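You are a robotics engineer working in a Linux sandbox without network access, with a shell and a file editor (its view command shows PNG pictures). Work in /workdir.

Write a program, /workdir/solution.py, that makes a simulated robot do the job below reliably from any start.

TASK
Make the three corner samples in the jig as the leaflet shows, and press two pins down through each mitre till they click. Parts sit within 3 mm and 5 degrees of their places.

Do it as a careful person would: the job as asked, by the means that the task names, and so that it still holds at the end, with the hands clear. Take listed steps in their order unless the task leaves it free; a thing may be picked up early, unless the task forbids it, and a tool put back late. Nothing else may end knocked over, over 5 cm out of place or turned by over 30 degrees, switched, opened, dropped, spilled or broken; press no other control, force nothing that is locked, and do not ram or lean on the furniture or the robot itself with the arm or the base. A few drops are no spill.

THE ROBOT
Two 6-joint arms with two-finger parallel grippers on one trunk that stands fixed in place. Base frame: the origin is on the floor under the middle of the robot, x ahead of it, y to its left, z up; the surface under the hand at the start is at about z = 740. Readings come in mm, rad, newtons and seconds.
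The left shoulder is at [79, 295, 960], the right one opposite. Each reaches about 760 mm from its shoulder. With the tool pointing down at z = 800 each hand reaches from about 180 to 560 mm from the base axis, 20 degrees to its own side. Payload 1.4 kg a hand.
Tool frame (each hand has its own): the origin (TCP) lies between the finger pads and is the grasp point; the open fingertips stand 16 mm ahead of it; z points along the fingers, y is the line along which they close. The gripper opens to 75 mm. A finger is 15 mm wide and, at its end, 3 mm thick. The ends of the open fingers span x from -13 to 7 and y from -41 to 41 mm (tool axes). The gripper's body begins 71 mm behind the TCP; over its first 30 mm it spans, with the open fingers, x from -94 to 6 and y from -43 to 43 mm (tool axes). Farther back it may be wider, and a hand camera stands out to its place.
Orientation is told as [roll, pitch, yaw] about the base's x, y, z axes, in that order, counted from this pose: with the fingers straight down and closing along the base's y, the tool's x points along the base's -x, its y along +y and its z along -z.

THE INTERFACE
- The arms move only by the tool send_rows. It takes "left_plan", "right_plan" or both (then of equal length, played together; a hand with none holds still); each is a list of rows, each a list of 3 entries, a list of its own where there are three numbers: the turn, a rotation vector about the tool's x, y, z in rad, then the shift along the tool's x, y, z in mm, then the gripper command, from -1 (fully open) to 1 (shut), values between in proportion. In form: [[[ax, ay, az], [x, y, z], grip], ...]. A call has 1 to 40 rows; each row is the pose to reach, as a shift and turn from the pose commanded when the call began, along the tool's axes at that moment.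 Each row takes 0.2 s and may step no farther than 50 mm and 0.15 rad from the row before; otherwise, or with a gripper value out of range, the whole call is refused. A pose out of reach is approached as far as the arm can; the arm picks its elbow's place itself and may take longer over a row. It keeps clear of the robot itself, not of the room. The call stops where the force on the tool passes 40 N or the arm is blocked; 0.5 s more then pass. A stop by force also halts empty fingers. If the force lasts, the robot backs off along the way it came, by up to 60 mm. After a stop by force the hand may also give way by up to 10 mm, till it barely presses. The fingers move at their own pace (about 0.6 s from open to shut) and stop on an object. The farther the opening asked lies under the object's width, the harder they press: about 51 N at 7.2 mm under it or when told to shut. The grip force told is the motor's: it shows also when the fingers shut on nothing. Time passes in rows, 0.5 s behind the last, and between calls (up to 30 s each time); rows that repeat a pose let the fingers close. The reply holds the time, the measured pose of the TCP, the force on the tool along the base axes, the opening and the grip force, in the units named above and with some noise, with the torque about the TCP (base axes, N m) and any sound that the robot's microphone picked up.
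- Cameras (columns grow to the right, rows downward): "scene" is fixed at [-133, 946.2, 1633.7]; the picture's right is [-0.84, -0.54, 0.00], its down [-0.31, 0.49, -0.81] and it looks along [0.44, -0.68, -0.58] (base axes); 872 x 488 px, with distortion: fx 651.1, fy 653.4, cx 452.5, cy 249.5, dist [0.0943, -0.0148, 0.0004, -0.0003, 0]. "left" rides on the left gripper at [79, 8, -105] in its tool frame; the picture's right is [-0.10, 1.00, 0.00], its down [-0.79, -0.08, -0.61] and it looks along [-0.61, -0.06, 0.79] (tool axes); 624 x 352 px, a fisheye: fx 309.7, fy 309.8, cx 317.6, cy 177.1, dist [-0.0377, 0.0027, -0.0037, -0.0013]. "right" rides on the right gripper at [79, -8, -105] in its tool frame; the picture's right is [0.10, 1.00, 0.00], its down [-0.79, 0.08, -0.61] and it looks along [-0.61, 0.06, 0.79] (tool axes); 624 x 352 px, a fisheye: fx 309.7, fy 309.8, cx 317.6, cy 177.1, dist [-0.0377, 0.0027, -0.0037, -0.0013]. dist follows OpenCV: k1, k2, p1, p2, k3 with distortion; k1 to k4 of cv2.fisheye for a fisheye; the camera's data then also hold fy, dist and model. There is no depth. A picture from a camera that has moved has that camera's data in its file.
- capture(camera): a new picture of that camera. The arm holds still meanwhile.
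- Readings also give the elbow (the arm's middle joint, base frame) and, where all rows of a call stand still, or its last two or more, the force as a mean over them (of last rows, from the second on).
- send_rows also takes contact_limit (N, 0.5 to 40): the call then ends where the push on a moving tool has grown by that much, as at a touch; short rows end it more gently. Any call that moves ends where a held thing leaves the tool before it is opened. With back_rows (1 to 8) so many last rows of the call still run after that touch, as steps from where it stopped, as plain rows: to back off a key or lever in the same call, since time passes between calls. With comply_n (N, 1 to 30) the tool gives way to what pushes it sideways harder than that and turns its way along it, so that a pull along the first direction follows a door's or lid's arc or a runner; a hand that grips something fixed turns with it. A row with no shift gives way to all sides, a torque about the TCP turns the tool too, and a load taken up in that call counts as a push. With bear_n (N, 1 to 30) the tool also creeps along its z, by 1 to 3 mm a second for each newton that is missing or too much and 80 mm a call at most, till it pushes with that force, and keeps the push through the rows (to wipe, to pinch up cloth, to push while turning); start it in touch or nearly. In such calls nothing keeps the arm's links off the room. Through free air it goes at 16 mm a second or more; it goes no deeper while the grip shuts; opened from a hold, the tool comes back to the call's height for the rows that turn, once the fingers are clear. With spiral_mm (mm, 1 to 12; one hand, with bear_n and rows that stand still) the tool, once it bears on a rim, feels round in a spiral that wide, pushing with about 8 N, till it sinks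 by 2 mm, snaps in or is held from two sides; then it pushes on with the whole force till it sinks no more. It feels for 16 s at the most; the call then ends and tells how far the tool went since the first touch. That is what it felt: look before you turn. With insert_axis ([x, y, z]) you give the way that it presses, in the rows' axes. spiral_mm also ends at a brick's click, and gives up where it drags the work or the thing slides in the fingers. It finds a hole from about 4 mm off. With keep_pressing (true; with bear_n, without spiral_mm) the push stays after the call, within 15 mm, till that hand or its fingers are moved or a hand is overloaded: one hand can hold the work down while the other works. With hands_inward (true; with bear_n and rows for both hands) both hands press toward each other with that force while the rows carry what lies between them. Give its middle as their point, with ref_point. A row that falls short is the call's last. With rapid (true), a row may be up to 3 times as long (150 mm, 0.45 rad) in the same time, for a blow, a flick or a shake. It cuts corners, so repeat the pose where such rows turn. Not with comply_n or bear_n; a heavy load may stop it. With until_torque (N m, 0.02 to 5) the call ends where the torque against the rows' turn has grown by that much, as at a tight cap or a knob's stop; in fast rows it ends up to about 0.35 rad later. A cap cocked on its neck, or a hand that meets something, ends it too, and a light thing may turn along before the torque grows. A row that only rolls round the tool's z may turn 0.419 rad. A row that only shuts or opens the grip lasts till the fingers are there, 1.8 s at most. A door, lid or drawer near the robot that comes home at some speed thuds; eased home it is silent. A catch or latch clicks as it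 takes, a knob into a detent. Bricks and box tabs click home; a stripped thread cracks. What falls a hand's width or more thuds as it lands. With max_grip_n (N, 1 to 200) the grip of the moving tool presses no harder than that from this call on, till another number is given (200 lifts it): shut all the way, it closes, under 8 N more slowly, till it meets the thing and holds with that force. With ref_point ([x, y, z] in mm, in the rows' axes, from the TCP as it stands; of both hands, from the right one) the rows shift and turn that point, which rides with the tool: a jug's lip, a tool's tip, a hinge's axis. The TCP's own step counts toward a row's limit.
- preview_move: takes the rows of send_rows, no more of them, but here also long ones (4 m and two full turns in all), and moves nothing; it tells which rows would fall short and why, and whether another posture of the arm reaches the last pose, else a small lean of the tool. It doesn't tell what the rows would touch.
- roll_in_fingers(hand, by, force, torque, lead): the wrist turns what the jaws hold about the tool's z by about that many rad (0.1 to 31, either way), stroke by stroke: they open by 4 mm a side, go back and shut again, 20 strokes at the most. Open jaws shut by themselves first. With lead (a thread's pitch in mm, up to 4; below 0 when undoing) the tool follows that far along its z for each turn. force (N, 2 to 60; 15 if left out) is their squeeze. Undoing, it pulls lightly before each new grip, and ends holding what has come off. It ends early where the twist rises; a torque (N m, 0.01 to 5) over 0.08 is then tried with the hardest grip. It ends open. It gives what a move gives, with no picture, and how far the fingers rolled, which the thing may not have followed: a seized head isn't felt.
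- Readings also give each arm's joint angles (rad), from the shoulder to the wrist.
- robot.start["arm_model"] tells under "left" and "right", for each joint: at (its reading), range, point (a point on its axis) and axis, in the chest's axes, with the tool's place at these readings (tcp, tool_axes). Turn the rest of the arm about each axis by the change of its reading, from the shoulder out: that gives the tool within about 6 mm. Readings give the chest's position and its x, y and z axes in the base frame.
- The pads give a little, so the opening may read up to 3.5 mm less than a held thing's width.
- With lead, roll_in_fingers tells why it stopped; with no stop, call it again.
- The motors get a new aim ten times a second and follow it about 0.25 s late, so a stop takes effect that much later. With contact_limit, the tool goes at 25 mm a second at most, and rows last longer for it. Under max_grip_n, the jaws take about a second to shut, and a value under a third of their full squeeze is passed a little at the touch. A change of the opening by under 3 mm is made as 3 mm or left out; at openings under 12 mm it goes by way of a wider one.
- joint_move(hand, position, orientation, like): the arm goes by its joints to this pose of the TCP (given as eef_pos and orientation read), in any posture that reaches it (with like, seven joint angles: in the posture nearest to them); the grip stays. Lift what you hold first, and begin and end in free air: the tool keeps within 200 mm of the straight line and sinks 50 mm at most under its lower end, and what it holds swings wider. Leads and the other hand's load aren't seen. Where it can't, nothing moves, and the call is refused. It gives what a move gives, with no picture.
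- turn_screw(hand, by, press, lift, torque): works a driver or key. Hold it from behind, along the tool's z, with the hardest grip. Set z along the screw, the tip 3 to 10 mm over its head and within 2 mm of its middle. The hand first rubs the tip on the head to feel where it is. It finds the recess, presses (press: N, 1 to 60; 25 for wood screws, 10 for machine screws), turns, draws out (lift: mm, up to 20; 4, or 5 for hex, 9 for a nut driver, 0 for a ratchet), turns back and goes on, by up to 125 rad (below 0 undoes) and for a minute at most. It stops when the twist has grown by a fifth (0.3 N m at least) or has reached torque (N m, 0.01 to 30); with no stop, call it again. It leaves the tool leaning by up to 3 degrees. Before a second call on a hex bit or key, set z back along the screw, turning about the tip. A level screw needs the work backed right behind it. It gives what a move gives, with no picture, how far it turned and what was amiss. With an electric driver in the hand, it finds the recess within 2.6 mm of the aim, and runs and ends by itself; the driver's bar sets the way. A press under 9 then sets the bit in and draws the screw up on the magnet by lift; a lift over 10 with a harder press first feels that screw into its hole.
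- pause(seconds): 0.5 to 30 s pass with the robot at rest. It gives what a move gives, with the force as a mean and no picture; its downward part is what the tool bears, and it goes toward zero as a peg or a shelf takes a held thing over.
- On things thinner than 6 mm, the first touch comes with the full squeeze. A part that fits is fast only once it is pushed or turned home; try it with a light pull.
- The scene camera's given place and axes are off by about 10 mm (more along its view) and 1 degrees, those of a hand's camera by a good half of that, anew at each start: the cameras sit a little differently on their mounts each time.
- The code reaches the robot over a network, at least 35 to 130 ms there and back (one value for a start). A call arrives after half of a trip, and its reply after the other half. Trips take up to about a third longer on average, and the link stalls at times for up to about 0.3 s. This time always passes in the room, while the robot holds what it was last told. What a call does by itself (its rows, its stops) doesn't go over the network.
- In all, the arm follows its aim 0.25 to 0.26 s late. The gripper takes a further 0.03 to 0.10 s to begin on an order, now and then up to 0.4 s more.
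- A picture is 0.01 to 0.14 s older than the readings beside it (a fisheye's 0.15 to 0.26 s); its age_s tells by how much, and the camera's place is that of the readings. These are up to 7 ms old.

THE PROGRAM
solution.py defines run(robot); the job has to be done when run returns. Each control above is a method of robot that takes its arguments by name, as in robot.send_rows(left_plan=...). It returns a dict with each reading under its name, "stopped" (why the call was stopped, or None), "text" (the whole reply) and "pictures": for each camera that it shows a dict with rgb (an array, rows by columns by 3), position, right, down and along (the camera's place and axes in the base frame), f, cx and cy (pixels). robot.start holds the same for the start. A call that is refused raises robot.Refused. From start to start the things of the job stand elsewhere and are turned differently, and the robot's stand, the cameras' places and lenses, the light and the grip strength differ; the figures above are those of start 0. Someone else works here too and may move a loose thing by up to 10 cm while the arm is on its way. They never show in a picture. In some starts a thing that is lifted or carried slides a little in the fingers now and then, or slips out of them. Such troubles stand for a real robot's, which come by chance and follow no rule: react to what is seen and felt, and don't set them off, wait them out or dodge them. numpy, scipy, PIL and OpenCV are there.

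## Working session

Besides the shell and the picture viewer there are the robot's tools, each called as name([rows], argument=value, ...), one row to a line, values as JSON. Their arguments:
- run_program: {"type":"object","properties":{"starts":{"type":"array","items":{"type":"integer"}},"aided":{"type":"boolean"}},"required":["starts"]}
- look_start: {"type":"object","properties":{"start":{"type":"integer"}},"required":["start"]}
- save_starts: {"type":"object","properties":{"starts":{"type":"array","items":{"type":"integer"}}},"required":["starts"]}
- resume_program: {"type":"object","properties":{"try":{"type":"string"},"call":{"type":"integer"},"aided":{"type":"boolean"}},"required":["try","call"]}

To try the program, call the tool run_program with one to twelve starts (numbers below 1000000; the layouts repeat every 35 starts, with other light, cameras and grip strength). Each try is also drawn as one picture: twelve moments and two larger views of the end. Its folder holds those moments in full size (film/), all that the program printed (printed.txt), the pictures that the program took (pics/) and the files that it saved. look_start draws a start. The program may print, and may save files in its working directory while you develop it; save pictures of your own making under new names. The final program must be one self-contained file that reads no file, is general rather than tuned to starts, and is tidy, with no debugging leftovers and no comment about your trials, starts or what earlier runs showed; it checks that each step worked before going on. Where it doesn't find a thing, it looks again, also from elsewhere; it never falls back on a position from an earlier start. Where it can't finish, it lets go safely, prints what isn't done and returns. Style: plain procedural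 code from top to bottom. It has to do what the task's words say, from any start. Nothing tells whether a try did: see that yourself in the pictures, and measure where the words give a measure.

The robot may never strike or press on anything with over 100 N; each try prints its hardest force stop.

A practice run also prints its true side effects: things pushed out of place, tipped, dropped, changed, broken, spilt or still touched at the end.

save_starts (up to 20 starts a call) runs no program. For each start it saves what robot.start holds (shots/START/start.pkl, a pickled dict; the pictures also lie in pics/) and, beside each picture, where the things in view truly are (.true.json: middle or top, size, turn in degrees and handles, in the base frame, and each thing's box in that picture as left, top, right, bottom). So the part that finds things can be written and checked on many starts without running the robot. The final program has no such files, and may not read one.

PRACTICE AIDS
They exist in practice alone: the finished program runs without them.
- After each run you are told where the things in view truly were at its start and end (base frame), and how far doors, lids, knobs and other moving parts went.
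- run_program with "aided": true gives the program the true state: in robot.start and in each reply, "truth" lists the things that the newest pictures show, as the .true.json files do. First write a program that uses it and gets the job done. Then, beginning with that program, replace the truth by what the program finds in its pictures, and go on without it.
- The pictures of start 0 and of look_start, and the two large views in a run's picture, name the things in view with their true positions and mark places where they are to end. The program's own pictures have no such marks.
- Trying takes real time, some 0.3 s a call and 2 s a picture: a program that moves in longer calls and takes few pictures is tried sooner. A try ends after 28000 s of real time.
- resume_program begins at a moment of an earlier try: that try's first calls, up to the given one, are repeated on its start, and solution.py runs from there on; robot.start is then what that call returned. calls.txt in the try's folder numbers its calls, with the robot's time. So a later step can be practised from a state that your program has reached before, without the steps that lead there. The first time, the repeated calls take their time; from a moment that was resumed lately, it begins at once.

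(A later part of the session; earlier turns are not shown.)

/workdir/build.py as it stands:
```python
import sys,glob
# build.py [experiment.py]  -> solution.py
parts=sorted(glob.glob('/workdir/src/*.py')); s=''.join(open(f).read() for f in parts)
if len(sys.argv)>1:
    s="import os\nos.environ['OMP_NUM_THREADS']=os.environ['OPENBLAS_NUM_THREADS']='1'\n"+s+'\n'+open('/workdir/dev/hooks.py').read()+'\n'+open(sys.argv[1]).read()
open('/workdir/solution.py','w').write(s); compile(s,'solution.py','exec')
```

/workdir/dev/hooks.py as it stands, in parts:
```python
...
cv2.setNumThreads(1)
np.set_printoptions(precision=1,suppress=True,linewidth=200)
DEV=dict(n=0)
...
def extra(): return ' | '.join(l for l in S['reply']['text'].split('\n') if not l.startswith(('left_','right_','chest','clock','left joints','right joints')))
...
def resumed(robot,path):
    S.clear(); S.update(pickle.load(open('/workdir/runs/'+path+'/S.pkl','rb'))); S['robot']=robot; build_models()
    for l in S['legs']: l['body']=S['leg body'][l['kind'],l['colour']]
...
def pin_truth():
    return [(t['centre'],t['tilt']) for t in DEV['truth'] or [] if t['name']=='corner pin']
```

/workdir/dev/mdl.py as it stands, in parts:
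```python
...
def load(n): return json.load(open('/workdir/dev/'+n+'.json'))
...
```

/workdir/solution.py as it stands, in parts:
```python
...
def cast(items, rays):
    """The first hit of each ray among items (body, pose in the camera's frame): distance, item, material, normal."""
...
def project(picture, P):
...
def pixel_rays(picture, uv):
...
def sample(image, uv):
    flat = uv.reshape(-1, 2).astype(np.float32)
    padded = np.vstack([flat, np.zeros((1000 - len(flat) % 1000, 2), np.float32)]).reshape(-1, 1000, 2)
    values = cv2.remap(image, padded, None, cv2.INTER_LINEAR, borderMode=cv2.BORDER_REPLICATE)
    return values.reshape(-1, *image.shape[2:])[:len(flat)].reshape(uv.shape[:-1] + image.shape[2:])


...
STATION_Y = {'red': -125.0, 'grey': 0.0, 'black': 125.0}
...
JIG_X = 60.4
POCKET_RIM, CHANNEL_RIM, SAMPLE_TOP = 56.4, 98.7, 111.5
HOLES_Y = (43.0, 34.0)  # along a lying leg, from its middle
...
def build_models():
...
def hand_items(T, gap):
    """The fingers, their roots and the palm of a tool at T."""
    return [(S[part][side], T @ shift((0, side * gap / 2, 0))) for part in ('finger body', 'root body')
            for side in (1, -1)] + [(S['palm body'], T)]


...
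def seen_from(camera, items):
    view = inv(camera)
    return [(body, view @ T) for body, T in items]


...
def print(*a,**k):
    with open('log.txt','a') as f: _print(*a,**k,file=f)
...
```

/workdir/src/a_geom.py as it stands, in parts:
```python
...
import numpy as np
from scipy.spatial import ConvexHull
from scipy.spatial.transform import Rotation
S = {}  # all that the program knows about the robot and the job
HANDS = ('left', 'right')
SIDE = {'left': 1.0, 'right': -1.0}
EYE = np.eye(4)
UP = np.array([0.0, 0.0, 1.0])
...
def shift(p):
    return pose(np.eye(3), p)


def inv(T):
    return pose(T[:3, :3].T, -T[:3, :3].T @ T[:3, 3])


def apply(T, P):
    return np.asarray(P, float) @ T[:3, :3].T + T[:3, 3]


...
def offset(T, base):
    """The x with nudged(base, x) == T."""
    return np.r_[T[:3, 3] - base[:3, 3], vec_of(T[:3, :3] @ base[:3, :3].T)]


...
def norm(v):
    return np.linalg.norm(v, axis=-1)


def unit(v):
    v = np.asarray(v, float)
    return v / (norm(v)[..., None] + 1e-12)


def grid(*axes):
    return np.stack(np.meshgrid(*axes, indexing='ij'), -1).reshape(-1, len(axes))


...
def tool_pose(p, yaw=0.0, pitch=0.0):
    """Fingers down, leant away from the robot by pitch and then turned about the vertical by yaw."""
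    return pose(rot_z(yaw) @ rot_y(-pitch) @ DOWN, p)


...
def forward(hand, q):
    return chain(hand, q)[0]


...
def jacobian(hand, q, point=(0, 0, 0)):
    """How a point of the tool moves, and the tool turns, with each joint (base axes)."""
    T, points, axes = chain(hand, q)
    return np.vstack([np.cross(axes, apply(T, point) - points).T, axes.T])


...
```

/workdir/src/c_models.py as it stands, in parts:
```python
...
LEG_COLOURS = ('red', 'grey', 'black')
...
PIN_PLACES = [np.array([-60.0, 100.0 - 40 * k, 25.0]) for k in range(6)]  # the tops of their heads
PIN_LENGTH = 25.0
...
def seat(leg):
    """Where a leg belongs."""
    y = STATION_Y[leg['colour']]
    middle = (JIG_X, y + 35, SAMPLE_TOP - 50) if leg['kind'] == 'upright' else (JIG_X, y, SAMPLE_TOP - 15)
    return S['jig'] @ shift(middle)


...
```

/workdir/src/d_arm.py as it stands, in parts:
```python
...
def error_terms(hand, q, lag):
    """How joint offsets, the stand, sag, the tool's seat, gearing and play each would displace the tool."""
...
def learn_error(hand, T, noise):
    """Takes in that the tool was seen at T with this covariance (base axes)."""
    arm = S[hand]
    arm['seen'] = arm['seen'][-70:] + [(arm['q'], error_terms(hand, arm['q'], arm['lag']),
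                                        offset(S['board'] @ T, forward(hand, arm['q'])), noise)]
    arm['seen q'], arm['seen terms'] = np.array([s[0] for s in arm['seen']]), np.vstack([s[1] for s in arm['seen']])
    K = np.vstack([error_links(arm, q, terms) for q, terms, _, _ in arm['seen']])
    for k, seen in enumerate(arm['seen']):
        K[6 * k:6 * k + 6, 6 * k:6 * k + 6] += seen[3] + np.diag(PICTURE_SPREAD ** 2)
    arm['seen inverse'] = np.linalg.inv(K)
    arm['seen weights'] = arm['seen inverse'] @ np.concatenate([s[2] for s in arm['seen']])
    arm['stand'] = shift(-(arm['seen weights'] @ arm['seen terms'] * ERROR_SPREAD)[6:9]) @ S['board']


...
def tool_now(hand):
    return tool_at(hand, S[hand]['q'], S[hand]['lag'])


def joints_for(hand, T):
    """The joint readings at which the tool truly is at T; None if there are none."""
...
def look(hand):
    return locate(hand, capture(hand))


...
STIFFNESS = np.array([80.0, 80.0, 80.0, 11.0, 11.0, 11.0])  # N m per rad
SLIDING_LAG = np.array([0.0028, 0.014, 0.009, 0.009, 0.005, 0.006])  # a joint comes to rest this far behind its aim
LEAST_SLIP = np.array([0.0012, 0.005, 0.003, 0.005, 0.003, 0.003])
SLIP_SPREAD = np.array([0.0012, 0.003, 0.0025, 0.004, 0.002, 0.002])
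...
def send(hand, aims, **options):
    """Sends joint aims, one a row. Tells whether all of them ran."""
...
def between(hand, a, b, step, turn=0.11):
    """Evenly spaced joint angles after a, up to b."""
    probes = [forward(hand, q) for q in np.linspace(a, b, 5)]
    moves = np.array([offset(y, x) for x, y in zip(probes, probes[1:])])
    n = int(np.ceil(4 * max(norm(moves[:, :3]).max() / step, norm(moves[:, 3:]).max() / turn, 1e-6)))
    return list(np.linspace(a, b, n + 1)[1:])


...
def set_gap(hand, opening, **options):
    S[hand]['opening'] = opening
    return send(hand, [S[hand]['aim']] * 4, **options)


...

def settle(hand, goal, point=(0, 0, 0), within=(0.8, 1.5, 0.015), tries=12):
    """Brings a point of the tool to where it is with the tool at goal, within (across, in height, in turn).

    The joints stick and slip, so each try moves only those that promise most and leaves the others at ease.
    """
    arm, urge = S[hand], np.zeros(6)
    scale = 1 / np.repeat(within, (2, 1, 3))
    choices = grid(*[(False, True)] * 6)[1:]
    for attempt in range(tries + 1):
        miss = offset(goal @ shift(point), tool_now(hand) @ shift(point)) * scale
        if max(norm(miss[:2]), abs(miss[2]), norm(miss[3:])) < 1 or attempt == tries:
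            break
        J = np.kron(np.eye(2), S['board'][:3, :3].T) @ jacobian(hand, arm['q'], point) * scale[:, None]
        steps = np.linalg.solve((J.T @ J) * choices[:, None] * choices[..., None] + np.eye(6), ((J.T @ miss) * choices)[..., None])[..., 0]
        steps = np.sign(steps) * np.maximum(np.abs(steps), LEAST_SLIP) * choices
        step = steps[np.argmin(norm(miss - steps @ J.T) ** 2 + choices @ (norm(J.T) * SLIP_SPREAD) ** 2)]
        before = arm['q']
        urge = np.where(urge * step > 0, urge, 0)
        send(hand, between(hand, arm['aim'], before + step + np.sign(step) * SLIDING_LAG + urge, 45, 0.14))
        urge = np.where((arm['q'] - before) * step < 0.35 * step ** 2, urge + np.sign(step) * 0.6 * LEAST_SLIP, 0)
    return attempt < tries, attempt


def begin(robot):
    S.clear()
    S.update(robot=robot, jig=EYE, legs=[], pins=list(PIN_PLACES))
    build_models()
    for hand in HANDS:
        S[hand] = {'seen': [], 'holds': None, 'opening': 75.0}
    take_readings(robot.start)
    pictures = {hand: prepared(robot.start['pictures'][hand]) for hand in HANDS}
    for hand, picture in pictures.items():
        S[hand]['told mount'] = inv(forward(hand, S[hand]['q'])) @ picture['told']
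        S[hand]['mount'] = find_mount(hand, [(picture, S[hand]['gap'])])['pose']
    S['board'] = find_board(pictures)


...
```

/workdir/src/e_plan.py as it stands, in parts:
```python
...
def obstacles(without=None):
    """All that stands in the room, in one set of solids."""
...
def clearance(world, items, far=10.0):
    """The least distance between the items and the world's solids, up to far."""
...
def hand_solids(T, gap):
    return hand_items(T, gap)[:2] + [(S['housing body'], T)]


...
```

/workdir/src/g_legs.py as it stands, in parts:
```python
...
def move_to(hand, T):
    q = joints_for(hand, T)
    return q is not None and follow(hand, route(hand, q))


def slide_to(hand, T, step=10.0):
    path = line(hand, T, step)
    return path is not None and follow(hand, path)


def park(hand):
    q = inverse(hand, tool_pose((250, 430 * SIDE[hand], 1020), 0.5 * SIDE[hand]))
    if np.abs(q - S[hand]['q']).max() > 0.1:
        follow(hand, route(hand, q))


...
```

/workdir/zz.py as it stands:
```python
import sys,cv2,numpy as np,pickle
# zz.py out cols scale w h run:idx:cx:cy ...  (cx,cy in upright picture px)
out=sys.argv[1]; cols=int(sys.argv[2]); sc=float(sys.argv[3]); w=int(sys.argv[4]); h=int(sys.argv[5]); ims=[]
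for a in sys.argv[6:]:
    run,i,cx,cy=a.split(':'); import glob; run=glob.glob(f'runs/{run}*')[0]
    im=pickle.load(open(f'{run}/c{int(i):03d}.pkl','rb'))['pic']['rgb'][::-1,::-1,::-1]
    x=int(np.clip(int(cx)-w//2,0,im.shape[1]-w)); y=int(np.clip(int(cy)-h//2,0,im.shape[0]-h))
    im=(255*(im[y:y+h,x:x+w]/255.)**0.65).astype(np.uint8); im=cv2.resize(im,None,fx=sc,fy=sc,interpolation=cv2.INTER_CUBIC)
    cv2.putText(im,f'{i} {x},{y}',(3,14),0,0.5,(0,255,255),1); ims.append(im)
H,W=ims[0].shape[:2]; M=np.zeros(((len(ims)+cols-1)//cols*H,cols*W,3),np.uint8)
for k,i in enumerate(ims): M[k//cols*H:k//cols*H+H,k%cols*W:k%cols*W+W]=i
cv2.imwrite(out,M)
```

View /workdir/v/a.png

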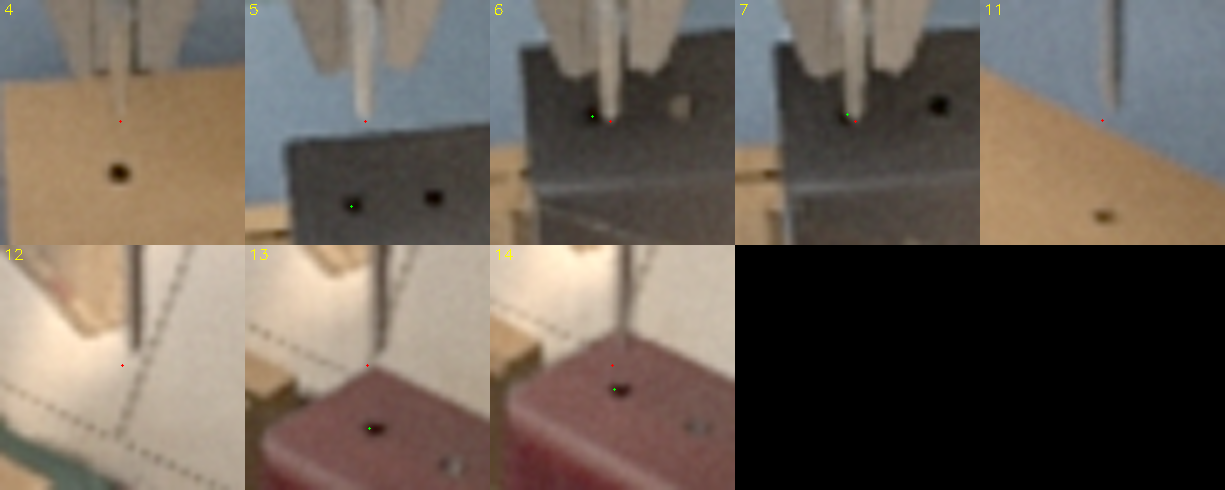

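```bash
cd /workdir && python - <<'E'
s=open('src/a_geom.py').read()
s=s.replace("from scipy.spatial import ConvexHull","from scipy.ndimage import correlate, median_filter\nfrom scipy.spatial import ConvexHull")
open('src/a_geom.py','w').write(s)
E
cat > src/h_pins.py <<'E'


# ---------------------------------------------------------------- seeing the pins

def summit(scores):
    """The place of the highest score, to a fraction of a cell, and that score."""
    i, j = np.array(np.unravel_index(scores[1:-1, 1:-1].argmax(), np.array(scores.shape) - 2)) + 1
    trios = scores[i - 1:i + 2, j], scores[i, j - 1:j + 2]
    return np.array([i, j]) + [np.clip((a - c) / min(a - 2 * b + c, -1e-6) / 2, -0.5, 0.5) for a, b, c in trios], scores[i, j]


def tip_scores(picture, centre, along, spots):
    """How well a thin bar that runs along a direction ends at each half pixel about centre; spots are left out."""
    v, u = np.meshgrid(np.arange(-24, 24.1, 0.5), np.arange(-18, 18.1, 0.5), indexing='ij')
    uv = centre + v[..., None] * along + u[..., None] * [along[1], -along[0]]
    patch = sample(picture['soft'], uv)
    stands_out = np.minimum(norm(patch - median_filter(patch, (1, 23, 1))), 60)
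    seen = cast(picture['own'], pixel_rays(picture, uv.reshape(-1, 2)))[1].reshape(u.shape) < 0
    seen = cv2.erode(seen.astype(np.uint8), np.ones((3, 13), np.uint8)).astype(float)
    for spot, radius in spots:
        seen *= norm(uv - spot) > radius
    v, u = np.meshgrid(np.arange(-9, 9.1, 0.5), np.arange(-4.5, 4.6, 0.5), indexing='ij')
    bar, flanks = np.exp(-(u / 1.5) ** 2), (np.abs(u) > 2.4) * 1.0
    end, shaft, beyond, beside = [correlate(stands_out * seen, w) / (correlate(seen, w) + 0.1 * w.sum()) for w in (
        bar * (v < 0) * (v > -3.1), bar * (v < 0), bar * (v > 0) * (v < 3.1), flanks * (v < 3))]
    scores = np.minimum(end, 1.3 * shaft) - beyond + 0.5 * (np.minimum(shaft, 1.3 * end) - 2 * beside)
    return (scores * np.minimum(correlate(seen, bar * (np.abs(v) < 2)) / (bar * (np.abs(v) < 2)).sum() * 1.3, 1))[20:-20, 18:-18]


def find_hole(picture, hole):
    """A hole's place on the sample's top, from the spot near where it is due; None if there is no clear spot."""
    view = inv(picture['pose'])
    if cast(picture['own'], unit(apply(view, hole + grid([-2.5, 2.5], [-2.5, 2.5], [0]))))[1].max() >= 0:
        return None
    cells = grid(np.arange(-4, 4.1, 0.25), np.arange(-4, 4.1, 0.25), [0])
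    patch = sample(picture['soft'], project(picture, apply(view, hole + cells))).mean(1).reshape(33, 33)
    dark = 1 - patch / np.median(patch)
    place, depth = summit((cv2.GaussianBlur(dark, (0, 0), 2) - cv2.GaussianBlur(dark, (0, 0), 7))[8:-8, 8:-8])
    return hole + np.r_[place * 0.25 - 2, 0] if depth > 0.1 and np.abs(place - 8).max() < 7.4 else None
E
python build.py; cat > t21.py <<'E'
import sys,glob,pickle
from solution import *
np.set_printoptions(precision=2,suppress=True,linewidth=200)
build_models()
def test(run,n,tip,head,hole):
    d=pickle.load(open(glob.glob(f'runs/{run}*')[0]+f'/c{n:03d}.pkl','rb')); p=d['pic']; p['soft']=cv2.GaussianBlur(p['rgb'].astype(np.float32),(0,0),0.7)
    p['own']=seen_from(d['mount'],hand_items(EYE,d['gap'])); c,hd=project(p,apply(inv(d['mount']),[tip,head])); al=unit(c-hd)
    spots=[(project(p,apply(inv(p['pose']),(JIG_X,y+dy,SAMPLE_TOP))),r) for y in STATION_Y.values() for dy,r in zip(HOLES_Y,(3,3))]
    pl,sc=summit(tip_scores(p,c,al,spots)); h=None if hole is None else find_hole(p,hole)
    print(run,n,pl/2-[14,9],'%.0f'%sc,None if h is None else (h-hole)[:2])
for n,tip,hole in pickle.load(open(glob.glob('runs/016*')[0]+'/out.pkl','rb')): test('016',n,tip,np.array([0.3,0,11]),hole)
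for n in range(5,9): test('014',n,np.array([0.2,0,36.5]),np.array([0.3,0,11]),np.array([JIG_X,159,SAMPLE_TOP]))
for n in range(7,28): test('015',n,np.array([0.2,0,35.2]),np.array([0.3,0,11]),np.array([JIG_X,168,SAMPLE_TOP]))
E
python t21.py
```

```text
016 4 [13.44 -0.18] 44 None
016 5 [-0.86 -0.61] 37 [ 0.12 -0.24]
016 6 [-0.03  0.07] 66 [0.31 0.23]
016 7 [-4.12 -0.19] 35 [-0.28  1.  ]
016 11 [-7.13  2.1 ] 29 None
016 12 [-2.85  2.33] 39 [ 0.53 -0.23]
016 13 [2.18 1.75] 49 [ 0.25 -0.48]
016 14 [-5.73  1.74] 61 [ 0.22 -0.53]
014 5 [13.75 -0.77] 48 None
014 6 [-1.89  0.11] 47 [ 0.25 -0.2 ]
014 7 [-0.2   0.32] 65 None
014 8 [-0.26  0.17] 60 None
015 7 [-1.71 -3.  ] 24 [-1.11  0.52]
015 8 [-4.72 -2.86] 45 None
015 9 [-1.88 -2.65] 45 [-0.89  0.93]
015 10 [-1.66 -2.7 ] 48 [-0.84  0.86]
015 11 [-1.68 -2.95] 54 [-0.86  1.2 ]
015 12 [-1.51 -3.05] 53 [-0.76  1.04]
015 13 [-1.43 -3.05] 51 [-0.91  0.89]
015 14 [-0.22 -3.37] 34 [-0.66  0.18]
015 15 [-0.84 -3.79] 58 [-0.91  0.41]
015 16 [-1.13 -3.66] 57 [-0.99  0.46]
015 17 [-1.   -3.82] 59 [-0.88  0.51]
015 18 [-1.28 -3.98] 57 [-0.92  0.4 ]
015 19 [-1.27 -4.28] 55 [-0.99  0.98]
015 20 [-1.44 -4.26] 52 [-0.84  1.03]
015 21 [-1.65 -4.67] 58 None
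015 22 [-1.23 -4.62] 53 [-0.62  0.61]
015 23 [-1.61 -4.59] 52 None
015 24 [-0.9  -4.54] 56 [-0.77  0.13]
015 25 [-1.58 -4.46] 59 [-0.97  0.3 ]
015 26 [-1.51 -4.26] 50 [-0.82 -0.12]
015 27 [-1.83 -4.42] 53 [-1.01  0.27]
```

```bash
cd /workdir && python - <<'E'
s=open('src/d_arm.py').read()
a=s.index("    arm['seen'] = arm['seen'][-70:]"); b=s.index("    arm['seen q'], arm['seen terms']")
s=s[:a]+'''    arm['seen'].append((arm['q'], error_terms(hand, arm['q'], arm['lag']), offset(S['board'] @ T, forward(hand, arm['q'])), noise))
    if len(arm['seen']) > 60:
        apart = norm(arm['seen q'][:, None] - arm['seen q']) + np.tril(np.full((60, 60), np.inf))
        del arm['seen'][apart[:-8].min(1).argmin()]
'''+s[b:]
a=s.index('def settle('); b=s.index('def begin(')
s=s[:a]+'''def board_jacobian(hand, point):
    return np.kron(np.eye(2), S['board'][:3, :3].T) @ jacobian(hand, S[hand]['q'], point)


def settle(hand, goal, point, within, tries, slope=UP):
    """Brings a point of the tool to where it is with the tool at goal, within (across the slope, in height, in turn).

    The joints stick and slip, so each try moves only those that promise most and leaves the others at ease.
    """
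    arm, urge, metric = S[hand], np.zeros(6), np.eye(6)
    metric[:2, 2] = -slope[:2]
    metric /= np.repeat(within, (2, 1, 3))[:, None]
    choices = grid(*[(False, True)] * 6)[1:]
    for attempt in range(tries + 1):
        miss = metric @ offset(goal @ shift(point), tool_now(hand) @ shift(point))
        if max(norm(miss[:2]), abs(miss[2]), norm(miss[3:])) < 1 or attempt == tries:
            break
        J = metric @ board_jacobian(hand, point)
        steps = np.linalg.solve((J.T @ J) * choices[:, None] * choices[..., None] + np.eye(6), ((J.T @ miss) * choices)[..., None])[..., 0]
        steps = np.sign(steps) * np.maximum(np.abs(steps), LEAST_SLIP) * choices
        step = steps[np.argmin(norm(miss - steps @ J.T) ** 2 + choices @ (norm(J.T) * SLIP_SPREAD) ** 2)]
        before = arm['q']
        urge = np.where(urge * step > 0, urge, 0)
        send(hand, between(hand, arm['aim'], before + step + np.sign(step) * SLIDING_LAG + urge, 45, 0.14))
        urge = np.where((arm['q'] - before) * step < 0.35 * step ** 2, urge + np.sign(step) * 0.6 * LEAST_SLIP, 0)
    return attempt < tries, attempt


'''+s[b:]
open('src/d_arm.py','w').write(s)
E
cat >> src/h_pins.py <<'E'


def correct_tip(pin, rates, miss, noise):
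    """Takes a measurement into what is known of a held pin's tip."""
    gain = pin['doubt'] @ rates.T @ np.linalg.inv(rates @ pin['doubt'] @ rates.T + noise ** 2 * np.eye(len(miss)))
    pin['tip'], pin['doubt'] = pin['tip'] + gain @ miss, pin['doubt'] - gain @ rates @ pin['doubt']


def loosen_tip(pin, across, along):
    shank = np.outer(*[unit(pin['tip'] - pin['head'])] * 2)
    pin['doubt'] = pin['doubt'] + across ** 2 * (np.eye(3) - shank) + along ** 2 * shank


def see_tip(hand, pin, pictures):
    """Measures the held pin's tip in pictures between which it touched nothing. Tells whether it was seen."""
    picture, view = pictures[-1], inv(S[hand]['mount'])
    end = pin['tip'] - 1.0 * unit(pin['tip'] - pin['head'])  # the very point is too thin to show
    centre, head = project(picture, apply(view, [end, pin['head']]))
    along = unit(centre - head)
    axes = np.array([along, [along[1], -along[0]]])
    rates = axes @ (project(picture, apply(view, end + 0.01 * np.eye(3))) - centre).T / 0.01
    holes = np.array(list(S['holes'].values()) + [top * [1, 1, 0] + 11.6 * UP for top in PIN_PLACES])
    scores = sum(np.clip(tip_scores(p, centre, along, project(p, apply(inv(p['pose']), holes))), -10, 70) for p in pictures)
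    cells = grid(np.arange(-14, 14.1, 0.5), np.arange(-9, 9.1, 0.5))
    surprise = ((cells @ np.linalg.inv(rates @ pin['doubt'] @ rates.T + np.eye(2))) * cells).sum(1).reshape(scores.shape)
    place, score = summit(scores / len(pictures) * np.maximum(1 - surprise / 40, 0.5 - surprise / 2000))
    print('    tip', place / 2 - [14, 9], '%.0f' % score)
    if score > 12:
        correct_tip(pin, rates, place / 2 - [14, 9], 0.3 + 10 / score)
    return score > 12


# ---------------------------------------------------------------- handling the pins

HEAD_IN_HAND = np.array([1.5, 0.0, 11.5])


def pin_posture(hand, head, pitches, heights, gap):
    """The best cost, yaw and pitch for a tool that has a pin's head at a place; the cost is endless if there is none."""
    world, best = obstacles(), (np.inf, 0.0, 0.0)
    towards = head - apply(inv(S['board']), (60, 300 * SIDE[hand], 0))
    for pitch, turn in grid(pitches, [0, 0.3, -0.3, 0.6, -0.6, 1.0, -1.0]):
        yaw = np.arctan2(towards[1], towards[0]) + turn
        T = tool_pose(head, yaw, pitch) @ shift(-HEAD_IN_HAND)
        cost = 4 * pitch ** 2 + 0.3 * turn ** 2 + 0.3 * yaw ** 2
        if cost < best[0]:
            way = [joints_for(hand, shift(height * UP) @ T) for height in heights]
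            cost += np.inf if any(q is None for q in way) else max(map(posture_cost, way))
        if cost < best[0] and clearance(world, hand_solids(shift(min(heights) * UP) @ T, gap)) > 3:
            best = cost, yaw, pitch
    return best


def take_pin(hand, k, yaw, pitch):
    """Draws a pin from the strip by its head. Gives what is known of it in the tool's frame, or None."""
    arm, top = S[hand], PIN_PLACES[k]
    arm['opening'] = 14.0
    T = tool_pose(top, yaw, pitch) @ shift(-HEAD_IN_HAND)
    move_to(hand, shift(30 * UP) @ T)
    look(hand)
    slide_to(hand, T)
    for _ in range(2):
        settle(hand, T, HEAD_IN_HAND, (0.8, 0.8, 0.02), 6)
        tool = look(hand)['tool']
    head, tip = apply(inv(tool), [top, top - PIN_LENGTH * UP]) * [1, 0, 1]
    set_gap(hand, 0.0)
    slide_to(hand, shift(22 * UP) @ T, 5)
    print('  pin', k, 'gap', arm['gap'], head, tip, apply(inv(tool), top))
    if not 1.0 < arm['gap'] < 5:
        return None
    S['pins'][k] = None
    pin = {'head': head, 'tip': tip, 'doubt': np.zeros((3, 3))}
    loosen_tip(pin, 1.2, 0.5)
    return pin


def shoulder_fall(hand, point):
    """The way that a point of the tool rises with the shoulder, for each mm of height, and the mm that it sinks per rad."""
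    rate = board_jacobian(hand, point)[:3, 1]
    return rate / rate[2], -rate[2]


def aim_pin(hand, pin, name, aside, pictures):
    """Holds the pin's tip where the shoulder alone will bring it down on the hole."""
    arm = S[hand]
    for attempt in range(7):
        pictures.append(look(hand))
        hole = find_hole(pictures[-1], S['holes'][name])
        if hole is not None:
            S['holes'][name] = hole
        seen = dict(pin)
        see_tip(hand, seen, pictures[-5:])
        slope = shoulder_fall(hand, seen['tip'])[0]
        miss = S['holes'][name] + aside + 5 * slope - apply(pictures[-1]['tool'], seen['tip'])
        across = (miss - slope * miss[2])[:2]
        print('    aim', DEV['n'], across, '%.1f' % miss[2], None if hole is None else (hole - [JIG_X, STATION_Y[name[0]] + HOLES_Y[name[1]], 0])[:2])
        if norm(across) < 0.3 + 0.06 * attempt and abs(miss[2]) < 2.5 or attempt == 6:
            break
        settle(hand, shift(miss) @ tool_now(hand), seen['tip'], (0.3, 2.0, 0.04), 6, slope)
        send(hand, [arm['q']])
    pin.update(seen)
    return apply(pictures[-1]['tool'], pin['tip'])[2] - SAMPLE_TOP


def dip(hand, point, depth):
    """Lowers a point of the tool by the shoulder alone, softly. Gives how far it sank."""
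    arm, shoulder = S[hand], np.eye(6)[1]
    start, rate = arm['q'], shoulder_fall(hand, point)[1]
    first, last = max(arm['lag'][1], SLIDING_LAG[1]), SLIDING_LAG[1] + depth / rate
    rest = arm['aim'] * (1 - shoulder) + start * shoulder
    send(hand, [rest + shoulder * a for a in np.linspace(first, last, int(depth / 1.5) + 2)])
    return -(board_jacobian(hand, point) @ (arm['q'] - start))[2]


def enter_hole(hand, pin, name, pictures):
    """Sets the held pin's tip in its hole. Tells whether it went in."""
    arm = S[hand]
    for attempt in range(12):
        height = aim_pin(hand, pin, name, np.zeros(3), pictures)
        sunk = dip(hand, pin['tip'], height + 4.5)
        picture = look(hand)
        miss = apply(picture['tool'], pin['tip']) - S['holes'][name]
        print('   dip', attempt, DEV['n'], 'h %.1f sunk %.1f' % (height, sunk), miss, arm['lag'] * 1e3, arm['force'], [t for t in pin_truth() if t[0][2] > 855])
        if -2.5 < miss[2] < -1.2:
            sunk = dip(hand, pin['tip'], 5)
            picture = look(hand)
            miss = apply(picture['tool'], pin['tip']) - S['holes'][name]
            print('   more', '%.1f' % sunk, miss, arm['lag'] * 1e3)
        if miss[2] < -2.5:
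            return True
        correct_tip(pin, picture['tool'][2:3, :3], -miss[2:], 0.4)
        loosen_tip(pin, 0.5, 0.1)
        send(hand, [arm['q'] - np.eye(6)[1] * (SLIDING_LAG[1] + 6 / shoulder_fall(hand, pin['tip'])[1])] * 2)
        pictures = []
    return False


def push_aim(hand, T, point, force):
    """The joint aim with which a point of the tool, when at T, pushes with that force (board axes)."""
    q = joints_for(hand, T)
    return None if q is None else q + board_jacobian(hand, point)[:3].T @ force / 1000 / STIFFNESS


def press_pin(hand, name, height, yaw, pitch):
    """Presses a standing pin home with the shut fingertips. Tells whether it clicked."""
    arm, hole = S[hand], S['holes'][name]
    spot = np.array([0.3 if pitch < 0.15 else min(0.3 + 16 * pitch, 5.6), 0, 16])
    T = tool_pose(hole, yaw, pitch) @ shift(-spot)
    slide_to(hand, shift((height + 8) * UP) @ T)
    set_gap(hand, 0.0)
    for _ in range(2):
        look(hand)
        settle(hand, shift((height + 3.5) * UP) @ T, spot, (0.7, 1.5, 0.03), 6)
    clicked = False
    for force in (3, 7, 11, 15, 19, 23, 27, 31):
        height = apply(tool_now(hand), spot)[2] - hole[2]
        aim = push_aim(hand, shift((height - 2) * UP) @ T, spot, -force * UP)
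        send(hand, between(hand, arm['aim'], aim, 6) + [aim])
        print('   press', force, apply(tool_now(hand), spot) - hole, arm['force'], extra())
        clicked = 'snap' in S['reply']['text']
        if clicked:
            break
    slide_to(hand, shift(22 * UP) @ T)
    return clicked


def set_pin(name, pitches=np.arange(0, 0.91, 0.1)):
    hole = S['holes'][name]
    (cost, yaw, pitch), hand = min((pin_posture(hand, hole + PIN_LENGTH * UP, pitches, (-14, 12), 12), hand) for hand in HANDS)
    park(HANDS[hand == 'left'])
    (_, pick_yaw, _), k = min((pin_posture(hand, top, [pitch], (0, 30), 14), k) for k, top in enumerate(S['pins']) if top is not None)
    print('pin', name, hand, 'cost %.1f yaw %.2f pitch %.2f' % (cost, yaw, pitch), 't', S['reply']['clock'])
    arm, pin = S[hand], take_pin(hand, k, pick_yaw, pitch)
    pictures = [look(hand)]
    T = tool_pose(hole, yaw, pitch) @ shift(-pin['tip'])
    move_to(hand, shift((-20, 0, 18)) @ T)
    pictures.append(look(hand))
    slide_to(hand, shift(10 * UP) @ T)
    if not enter_hole(hand, pin, name, pictures):
        return False
    T = tool_pose(S['holes'][name], yaw, pitch) @ shift(-pin['head'])
    for height in (16, 9):
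        slide_to(hand, shift(height * UP) @ T, 3)
        print('   down', height, apply(tool_now(hand), pin['head']) - S['holes'][name], arm['force'])
    height = apply(look(hand)['tool'], pin['head'])[2] - hole[2]
    send(hand, [arm['q']])
    set_gap(hand, 12.0)
    print('   released %.1f' % height)
    clicked = press_pin(hand, name, height, yaw, pitch)
    look(hand)
    print('   clicked', clicked, DEV['n'], [t for t in pin_truth() if t[0][2] > 800])
    return clicked
E
python - <<'E'
s=open('/workdir/src/h_pins.py').read()
s=s.replace("""    for spot, radius in spots:
        seen *= norm(uv - spot) > radius
""","""    seen *= norm(uv[:, :, None] - spots).min(2) > 3
""")
open('/workdir/src/h_pins.py','w').write(s)
E
sed -i 's/precision=1/precision=2/' dev/hooks.py
cat > exp/e8.py <<'E'
def run(robot):
    resumed(robot,'013_start5'); DEV['v']=0
    for l in S['legs']: l['pose']=seat(l)
    S['holes']={(c,k):np.array([JIG_X,STATION_Y[c]+HOLES_Y[k],SAMPLE_TOP]) for k in (0,1) for c in LEG_COLOURS}
    for name in S['holes']:
        if not set_pin(name,*([np.array([0.55])] if name[1] else [])): break
    for h in HANDS: park(h)
E
python build.py exp/e8.py
```

```text
(no output)
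```

resume_program(try="013_start5", call=164, aided=true)

```text
start 5: the program crashed; ended at 236 s after 0 calls; force stops 0; side effects: none; picture: runs/017_start5/film.png
truly, at the start (base frame, mm): upright sample leg middle [391.0, 330.0, 799.0], turned -85.0 degrees; lying sample leg middle [287.0, -26.0, 764.0], turned 120.0 degrees; upright sample leg middle [267.0, 296.0, 799.0], turned 176.0 degrees; lying sample leg middle [280.0, 125.0, 764.0], turned 142.0 degrees; upright sample leg middle [330.0, 487.0, 799.0], turned -54.0 degrees; lying sample leg middle [297.0, -124.0, 764.0], turned -6.0 degrees; corner sample job board middle [430.0, 68.0, 757.0], turned -90.0 degrees; pinning jig middle [490.0, 68.0, 798.0], turned -90.0 degrees; keepsake button middle [283.0, 588.0, 750.0], turned -90.0 degrees; peg holder middle [283.0, 648.0, 744.0], turned -90.0 degrees
truly, at the end (base frame, mm): upright sample leg middle [489.0, 228.0, 811.0], turned -90.0 degrees; lying sample leg middle [490.0, 193.0, 846.0], turned -90.0 degrees; upright sample leg middle [490.0, 103.0, 811.0], turned -90.0 degrees; lying sample leg middle [490.0, 68.0, 846.0], turned -90.0 degrees; upright sample leg middle [490.0, -22.0, 811.0], turned -90.0 degrees; lying sample leg middle [490.0, -57.0, 846.0], turned -90.0 degrees; corner pin middle [370.0, 168.0, 761.0], turned -90.0 degrees; corner pin middle [370.0, 128.0, 761.0], turned -90.0 degrees; corner pin middle [370.0, 88.0, 761.0], turned -90.0 degrees; corner pin middle [370.0, 48.0, 761.0], turned -90.0 degrees; corner pin middle [370.0, 8.0, 761.0], turned -90.0 degrees; keepsake button middle [283.0, 588.0, 750.0], turned -90.0 degrees; peg holder middle [283.0, 648.0, 744.0], turned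 -90.0 degrees
Traceback (most recent call last):
  File "solution.py", line 1409, in run
    if not set_pin(name,*([np.array([0.55])] if name[1] else [])): break
           ~~~~~~~^^^^^^^^^^^^^^^^^^^^^^^^^^^^^^^^^^^^^^^^^^^^^^^
  File "solution.py", line 1352, in set_pin
    print('pin', name, hand, 'cost %.1f yaw %.2f pitch %.2f' % (cost, yaw, pitch), 't', S['reply']['clock'])
                                                                                        ~^^^^^^^^^
KeyError: 'reply'
```

```bash
cd /workdir && ./L | cut -c1-190 | grep -v "    tip" | head -120
```

```text
Traceback (most recent call last):
  File "solution.py", line 1409, in run
    if not set_pin(name,*([np.array([0.55])] if name[1] else [])): break
           ~~~~~~~^^^^^^^^^^^^^^^^^^^^^^^^^^^^^^^^^^^^^^^^^^^^^^^
  File "solution.py", line 1352, in set_pin
    print('pin', name, hand, 'cost %.1f yaw %.2f pitch %.2f' % (cost, yaw, pitch), 't', S['reply']['clock'])
                                                                                        ~^^^^^^^^^
KeyError: 'reply'cat: /workdir/runs/017_start5/log.txt: No such file or directory
```

```bash
cd /workdir && sed -i "s/S\['robot'\]=robot; build_models()/S['robot']=robot; S['reply']=robot.start; build_models()/" dev/hooks.py && python build.py exp/e8.py
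```

```text
(no output)
```

resume_program(try="013_start5", call=164, aided=true)

```text
start 5: the program ran to its end; ended at 663 s after 489 calls; force stops 0; side effects: none; picture: runs/018_start5/film.png
truly, at the start (base frame, mm): upright sample leg middle [391.0, 330.0, 799.0], turned -85.0 degrees; lying sample leg middle [287.0, -26.0, 764.0], turned 120.0 degrees; upright sample leg middle [267.0, 296.0, 799.0], turned 176.0 degrees; lying sample leg middle [280.0, 125.0, 764.0], turned 142.0 degrees; upright sample leg middle [330.0, 487.0, 799.0], turned -54.0 degrees; lying sample leg middle [297.0, -124.0, 764.0], turned -6.0 degrees; corner sample job board middle [430.0, 68.0, 757.0], turned -90.0 degrees; pinning jig middle [490.0, 68.0, 798.0], turned -90.0 degrees; keepsake button middle [283.0, 588.0, 750.0], turned -90.0 degrees; peg holder middle [283.0, 648.0, 744.0], turned -90.0 degrees
truly, at the end (base frame, mm): upright sample leg middle [490.0, 228.0, 811.0], turned -91.0 degrees; lying sample leg middle [490.0, 193.0, 846.0], turned -90.0 degrees; upright sample leg middle [490.0, 103.0, 812.0], turned -91.0 degrees; lying sample leg middle [490.0, 68.0, 846.0], turned -90.0 degrees; upright sample leg middle [490.0, -22.0, 811.0], turned -90.0 degrees; lying sample leg middle [490.0, -57.0, 846.0], turned -90.0 degrees; corner pin middle [490.0, 111.0, 849.0], turned 65.0 degrees; corner pin middle [370.0, 128.0, 761.0], turned -90.0 degrees; corner pin middle [488.0, 235.0, 863.0], turned -117.0 degrees; corner pin middle [370.0, 48.0, 761.0], turned -90.0 degrees; corner pin middle [370.0, 8.0, 761.0], turned -90.0 degrees; corner pin middle [490.0, -14.0, 849.0], turned -97.0 degrees; keepsake button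 middle [283.0, 588.0, 750.0], turned -90.0 degrees; peg holder middle [283.0, 648.0, 744.0], turned -90.0 degrees
```

```bash
cd /workdir && ./L | cut -c1-190 | grep -v "    tip" | head -120
```

```text
pin ('red', 0) right cost 0.7 yaw 0.30 pitch 0.40 t 235.8
  pin 5 gap 2.7 [ 0.88 -0.   10.83] [10.59 -0.   33.88] [ 0.88 -0.3  10.83]
    aim 6 [2.03 2.37] -5.1 [ 0.41 -0.27]
    aim 7 [1.11 0.04] 0.8 [ 0.39 -0.29]
    aim 8 [-3.62 -0.8 ] -0.2 [ 0.41 -0.27]
    aim 9 [3.32 0.96] 1.4 [ 0.43 -0.51]
    aim 10 [0.52 0.01] -0.4 [ 0.43 -0.42]
   dip 0 11 h 5.4 sunk 9.7 [-1.27 -0.5  -3.54] [ 0.76 14.88 -1.45  1.49  1.38  0.59] [-1.2 -1.2 -0.1] [([490.0, -14.0, 870.0], 4)]
   down 16 [ 0.34  1.36 17.41] [2.6 2.1 1.6]
   down 9 [ 0.3   1.26 11.78] [0.2 0.1 2.4]
   released 11.8
   press 3 [-0.85  0.93 10.96] [1.1 1.7 3.5] 
   press 7 [-1.44  0.81  9.17] [0.2 1.4 8.4] 
   press 11 [-1.63  1.46  7.55] [ 1.   0.7 12.3] 
   press 15 [-1.96  1.38 -1.28] [ 1.9  2.5 14.1] heard: snap
   clicked True 15 []
pin ('grey', 0) left cost 0.3 yaw 0.19 pitch 0.20 t 308.9
  pin 0 gap 2.7 [ 2.02  0.   10.96] [ 7.03  0.   35.46] [ 2.02  0.83 10.96]
    aim 21 [1.47 2.31] -6.2 [ 0.67 -0.35]
    aim 22 [ 0.66 -0.77] 1.4 [ 0.48 -0.19]
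    aim 23 [-2.61 -1.14] 1.0 [ 0.53 -0.53]
    aim 24 [-0.35 -0.21] 1.4 None
   dip 0 25 h 3.6 sunk 4.1 [-0.93  0.84  0.45] [-0.85 20.17  4.12 -7.87 -0.75 -0.5 ] [1.5 0.2 2.3] [([484.0, 110.0, 872.0], 4)]
    aim 26 [ 3.42 -0.23] 4.8 None
    aim 27 [-3.01 -1.82] 0.5 [ 0.54 -0.65]
    aim 28 [0.57 1.41] 1.9 [0.48 0.36]
    aim 29 [ 0.59 -1.07] 1.2 [ 0.51 -0.74]
    aim 30 [0.01 0.05] -1.0 None
   dip 1 31 h 6.0 sunk 6.2 [-1.08  0.46  0.75] [-1.22 24.7  -1.85 -2.22 -1.72 -1.39] [-0.4  1.1  1.4] [([482.0, 109.0, 873.0], 6)]
    aim 32 [ 2.26 -1.04] 3.9 [ 0.68 -0.78]
    aim 33 [-1.21 -0.95] -1.7 None
    aim 34 [-0.32  0.73] -0.2 [0.3  0.12]
    aim 35 [1.46 0.55] -0.6 None
    aim 36 [-0.12 -0.77] -0.4 [ 0.72 -0.65]
    aim 37 [ 0.1  -0.45] -0.4 [ 1.08 -0.89]
   dip 2 38 h 5.4 sunk 6.6 [-1.82  1.33  0.03] [-0.2  21.21  0.04 -6.2  -0.81  0.34] [-2.6  0.5  1.7] [([482.0, 109.0, 872.0], 6)]
    aim 39 [6.79 0.11] 5.7 None
    aim 40 [-4.89 -1.93] -2.1 [ 0.62 -0.22]
    aim 41 [ 0.33 -0.16] -1.3 None
   dip 3 42 h 6.3 sunk 7.3 [-1.96  0.8  -0.07] [  0.53  19.77   3.82 -10.86   0.08  -0.45] [-0.5  1.3  1.7] [([482.0, 108.0, 872.0], 7)]
    aim 43 [ 2.07 -1.19] 1.4 [ 0.79 -0.6 ]
    aim 44 [-1.37  0.41] -2.6 [ 0.34 -0.15]
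    aim 45 [0.6  0.86] 1.0 None
    aim 46 [4.28 0.55] 2.7 [ 0.39 -0.67]
    aim 47 [-0.54  0.63] -0.5 [ 0.57 -0.24]
    aim 48 [ 0.7  -1.25] 1.0 [ 0.52 -0.39]
    aim 49 [ 0.37 -0.9 ] -1.2 [ 0.46 -0.37]
   dip 4 50 h 6.2 sunk 7.2 [-1.31  1.25 -0.29] [ 0.25 17.41  9.3  -9.78  0.22 -2.78] [0.  0.2 1.4] [([487.0, 110.0, 873.0], 10)]
    aim 51 [ 1.85 -0.96] 2.2 [0.49 0.04]
    aim 52 [ 0.24 -1.9 ] 4.9 [-0.41 -0.53]
    aim 53 [0.87 1.72] -2.4 [ 0.43 -0.4 ]
    aim 54 [1.03 0.68] -0.8 [ 0.56 -0.19]
    aim 55 [-0.62 -0.77] -0.1 [ 0.52 -0.38]
    aim 56 [ 0.45 -0.75] 0.3 [ 0.29 -0.34]
    aim 57 [0.34 0.34] 1.2 [ 0.4  -0.34]
   dip 5 58 h 3.8 sunk 5.7 [-3.35  0.73 -1.05] [ -0.08  18.85   0.81 -10.81  -0.61   0.06] [0.4 0.3 2.1] [([487.0, 109.0, 873.0], 7)]
    aim 59 [ 1.01 -0.14] 3.7 [-0.69  0.45]
    aim 60 [3.87 1.66] -1.3 [-0.26 -0.27]
    aim 61 [-0.5   0.53] -0.5 [-0.22 -0.39]
    aim 62 [ 1.39 -1.05] 3.2 [-0.25 -0.25]
    aim 63 [-0.88  1.71] -3.2 [-0.18 -0.36]
    aim 64 [2.68 0.94] 0.4 [-0.24 -0.24]
    aim 65 [ 0.55 -0.94] 1.5 [-0.03 -0.17]
   dip 6 66 h 3.5 sunk 5.3 [-2.41  2.   -1.01] [ 0.6  16.14  0.39 -8.48 -0.79 -0.07] [ 0.6 -0.7  1.2] [([488.0, 111.0, 873.0], 9)]
    aim 67 [ 2.36 -1.96] 3.1 [-0.34 -0.18]
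    aim 68 [ 1.78 -1.4 ] 2.2 [-0.33 -0.29]
    aim 69 [-0.85 -0.13] 3.6 [-0.26 -0.34]
    aim 70 [-0.06 -0.41] -0.7 [-0.29 -0.28]
   dip 7 71 h 5.7 sunk 8.0 [-2.66  2.05 -0.96] [ -1.03  14.55   8.82 -15.61  -2.28  -0.03] [-3.1  2.2  0. ] [([487.0, 111.0, 872.0], 10)]
    aim 72 [ 2.   -1.94] 3.8 [-0.46 -0.31]
    aim 73 [ 1.15 -0.47] 2.7 [-0.44 -0.27]
    aim 74 [ 1.64 -0.16] 3.3 [-0.38 -0.15]
    aim 75 [-0.12  0.64] -0.8 [-0.5  -0.26]
    aim 76 [-0.1   0.47] 4.8 [-0.21 -0.14]
    aim 77 [-1.15  1.29] -2.0 [-0.15 -0.31]
    aim 78 [-0.12 -0.55] -0.7 [-0.02 -0.45]
   dip 8 79 h 5.7 sunk 12.7 [-1.8   1.28 -5.54] [-0.07 12.87 -3.34 -2.24  0.3   0.02] [-4.1  1.8 -0.8] [([489.0, 110.0, 867.0], 10)]
   down 16 [-1.2  -0.69 17.07] [-0.6  0.5 -0.8]
   down 9 [-0.04 -0.74 16.29] [-0.4 -0.8  3.7]
   released 16.7
   press 3 [-3.85  0.76 13.38] [0.9 0.1 1.1] 
   press 7 [-3.54  1.33 10.19] [ 0.8 -0.5  7.8] 
   press 11 [-4.64 -0.49  8.78] [-0.6 -0.2 11.8] 
   press 15 [-4.33  1.11  7.75] [-3.4  0.7 13.5] 
   press 19 [-5.02  0.09  7.12] [ 0.2 -0.2 18.7] 
   press 23 [-3.95  2.89 -2.45] [ 0.8  1.5 18.8] heard: snap
   clicked True 83 [([489.0, 112.0, 849.0], 2), ([490.0, -14.0, 849.0], 0)]
pin ('black', 0) left cost 0.1 yaw 0.16 pitch 0.10 t 596.7
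  pin 2 gap 2.7 [ 0.82  0.   10.95] [ 3.19  0.   35.84] [ 0.82  0.71 10.95]
    aim 89 [3.78 1.22] -5.1 [ 0.18 -0.17]
    aim 90 [0.25 0.4 ] -0.4 [ 0.21 -0.02]
    aim 91 [-0.04  0.45] -0.3 [ 0.13 -0.36]
    aim 92 [ 0.14 -1.55] -0.2 [ 0.24 -0.13]
    aim 93 [-0.1  -0.07] -0.2 [ 0.13 -0.27]
   dip 0 94 h 5.2 sunk 9.7 [-2.43  0.4  -3.87] [ 0.33 15.51 -3.13 -3.45  0.31  0.2 ] [-1.1  1.   0.1] [([489.0, 236.0, 869.0], 3)]
   down 16 [-0.85 -0.16 16.53] [ 2.1 -0.7  2. ]
   down 9 [-0.55 -0.18 15.68] [ 1.3 -0.9  3.5]
   released 16.4
   press 3 [-2.39 -0.26 17.67] [ 2.  -0.5  4.8] 
   press 7 [-3.07 -0.92 16.74] [0.6 0.6 6.7] 
   press 11 [-3.25  0.55 15.38] [0.5 0.2 9.7] 
   press 15 [-3.76  0.47 14.1 ] [ 0.8 -0.6 15.3] 
   press 19 [-4.01 -0.32 12.97] [-0.1  0.  18.3] 
   press 23 [-4.33  0.17 11.97] [-0.5 -0.6 20.9] 
   press 27 [-5.66  0.81  9.67] [ 0.7 -0.4 25.3] 
   press 31 [-6.77 -0.35  5.12] [ 1.  -0.3 29.4] 
   clicked False 98 [([490.0, 111.0, 849.0], 1), ([488.0, 235.0, 863.0], 12), ([490.0, -14.0, 849.0], 0)]
```

```bash
cd /workdir && ./L | grep -A1 "    tip" | grep -v "^--" | paste - - | awk '{$1="";print}' | cut -c1-75 | head -32; python zz.py v/a.png 6 4 52 56 018:{20,21,22,24,25,26,30,31,38,50,79,80,93,94,95,96,97,98}:305:212
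```

```text
 [0.69 1.75] 24 aim 6 [2.03 2.37] -5.1 [ 0.41 -0.27]
 [0.75 1.67] 21 aim 7 [1.11 0.04] 0.8 [ 0.39 -0.29]
 [-6.1 1.56] 19 aim 8 [-3.62 -0.8 ] -0.2 [ 0.41 -0.27]
 [0.99 1.39] 21 aim 9 [3.32 0.96] 1.4 [ 0.43 -0.51]
 [1.26 1.3 ] 17 aim 10 [0.52 0.01] -0.4 [ 0.43 -0.42]
 [-7.05 -1.43] 17 aim 21 [1.47 2.31] -6.2 [ 0.67 -0.35]
 [-7.03 -1.41] 12 aim 22 [ 0.66 -0.77] 1.4 [ 0.48 -0.19]
 [-13.49 -2.17] 14 aim 23 [-2.61 -1.14] 1.0 [ 0.53 -0.53]
 [-13.75 -2.23] 13 aim 24 [-0.35 -0.21] 1.4 None
 [5.77 1.86] 17 aim 26 [ 3.42 -0.23] 4.8 None
 [-4.74 -0.49] 23 aim 27 [-3.01 -1.82] 0.5 [ 0.54 -0.65]
 [-4.72 -0.48] 17 aim 28 [0.57 1.41] 1.9 [0.48 0.36]
 [-4.56 -0.39] 15 aim 29 [ 0.59 -1.07] 1.2 [ 0.51 -0.74]
 [-5.19 -0.5 ] 13 aim 30 [0.01 0.05] -1.0 None
 [-3.2 -0.01] 9 aim 32 [ 2.26 -1.04] 3.9 [ 0.68 -0.78]
 [-3.61 -0.32] 24 aim 33 [-1.21 -0.95] -1.7 None
 [-3.68 -0.54] 15 aim 34 [-0.32 0.73] -0.2 [0.3 0.12]
 [-3.68 -0.63] 11 aim 35 [1.46 0.55] -0.6 None
 [-3.76 -0.57] 11 aim 36 [-0.12 -0.77] -0.4 [ 0.72 -0.65]
 [-4.41 -0.64] 12 aim 37 [ 0.1 -0.45] -0.4 [ 1.08 -0.89]
 [13.08 0.17] 18 aim 39 [6.79 0.11] 5.7 None
 [ 0.36 -1.19] 22 aim 40 [-4.89 -1.93] -2.1 [ 0.62 -0.22]
 [ 0.42 -1.17] 16 aim 41 [ 0.33 -0.16] -1.3 None
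 [13.49 0.49] 7 aim 43 [ 2.07 -1.19] 1.4 [ 0.79 -0.6 ]
 [12.08 1.34] 9 aim 44 [-1.37 0.41] -2.6 [ 0.34 -0.15]
 [13.07 1.04] 12 aim 45 [0.6 0.86] 1.0 None
 [12.68 1.1 ] 13 aim 46 [4.28 0.55] 2.7 [ 0.39 -0.67]
 [12.66 1.06] 14 aim 47 [-0.54 0.63] -0.5 [ 0.57 -0.24]
 [12.02 0.92] 16 aim 48 [ 0.7 -1.25] 1.0 [ 0.52 -0.39]
 [12.51 0.71] 16 aim 49 [ 0.37 -0.9 ] -1.2 [ 0.46 -0.37]
 [ 0.82 -0.45] 25 aim 51 [ 1.85 -0.96] 2.2 [0.49 0.04]
 [ 1.49 -0.11] 8 aim 52 [ 0.24 -1.9 ] 4.9 [-0.41 -0.53]
```

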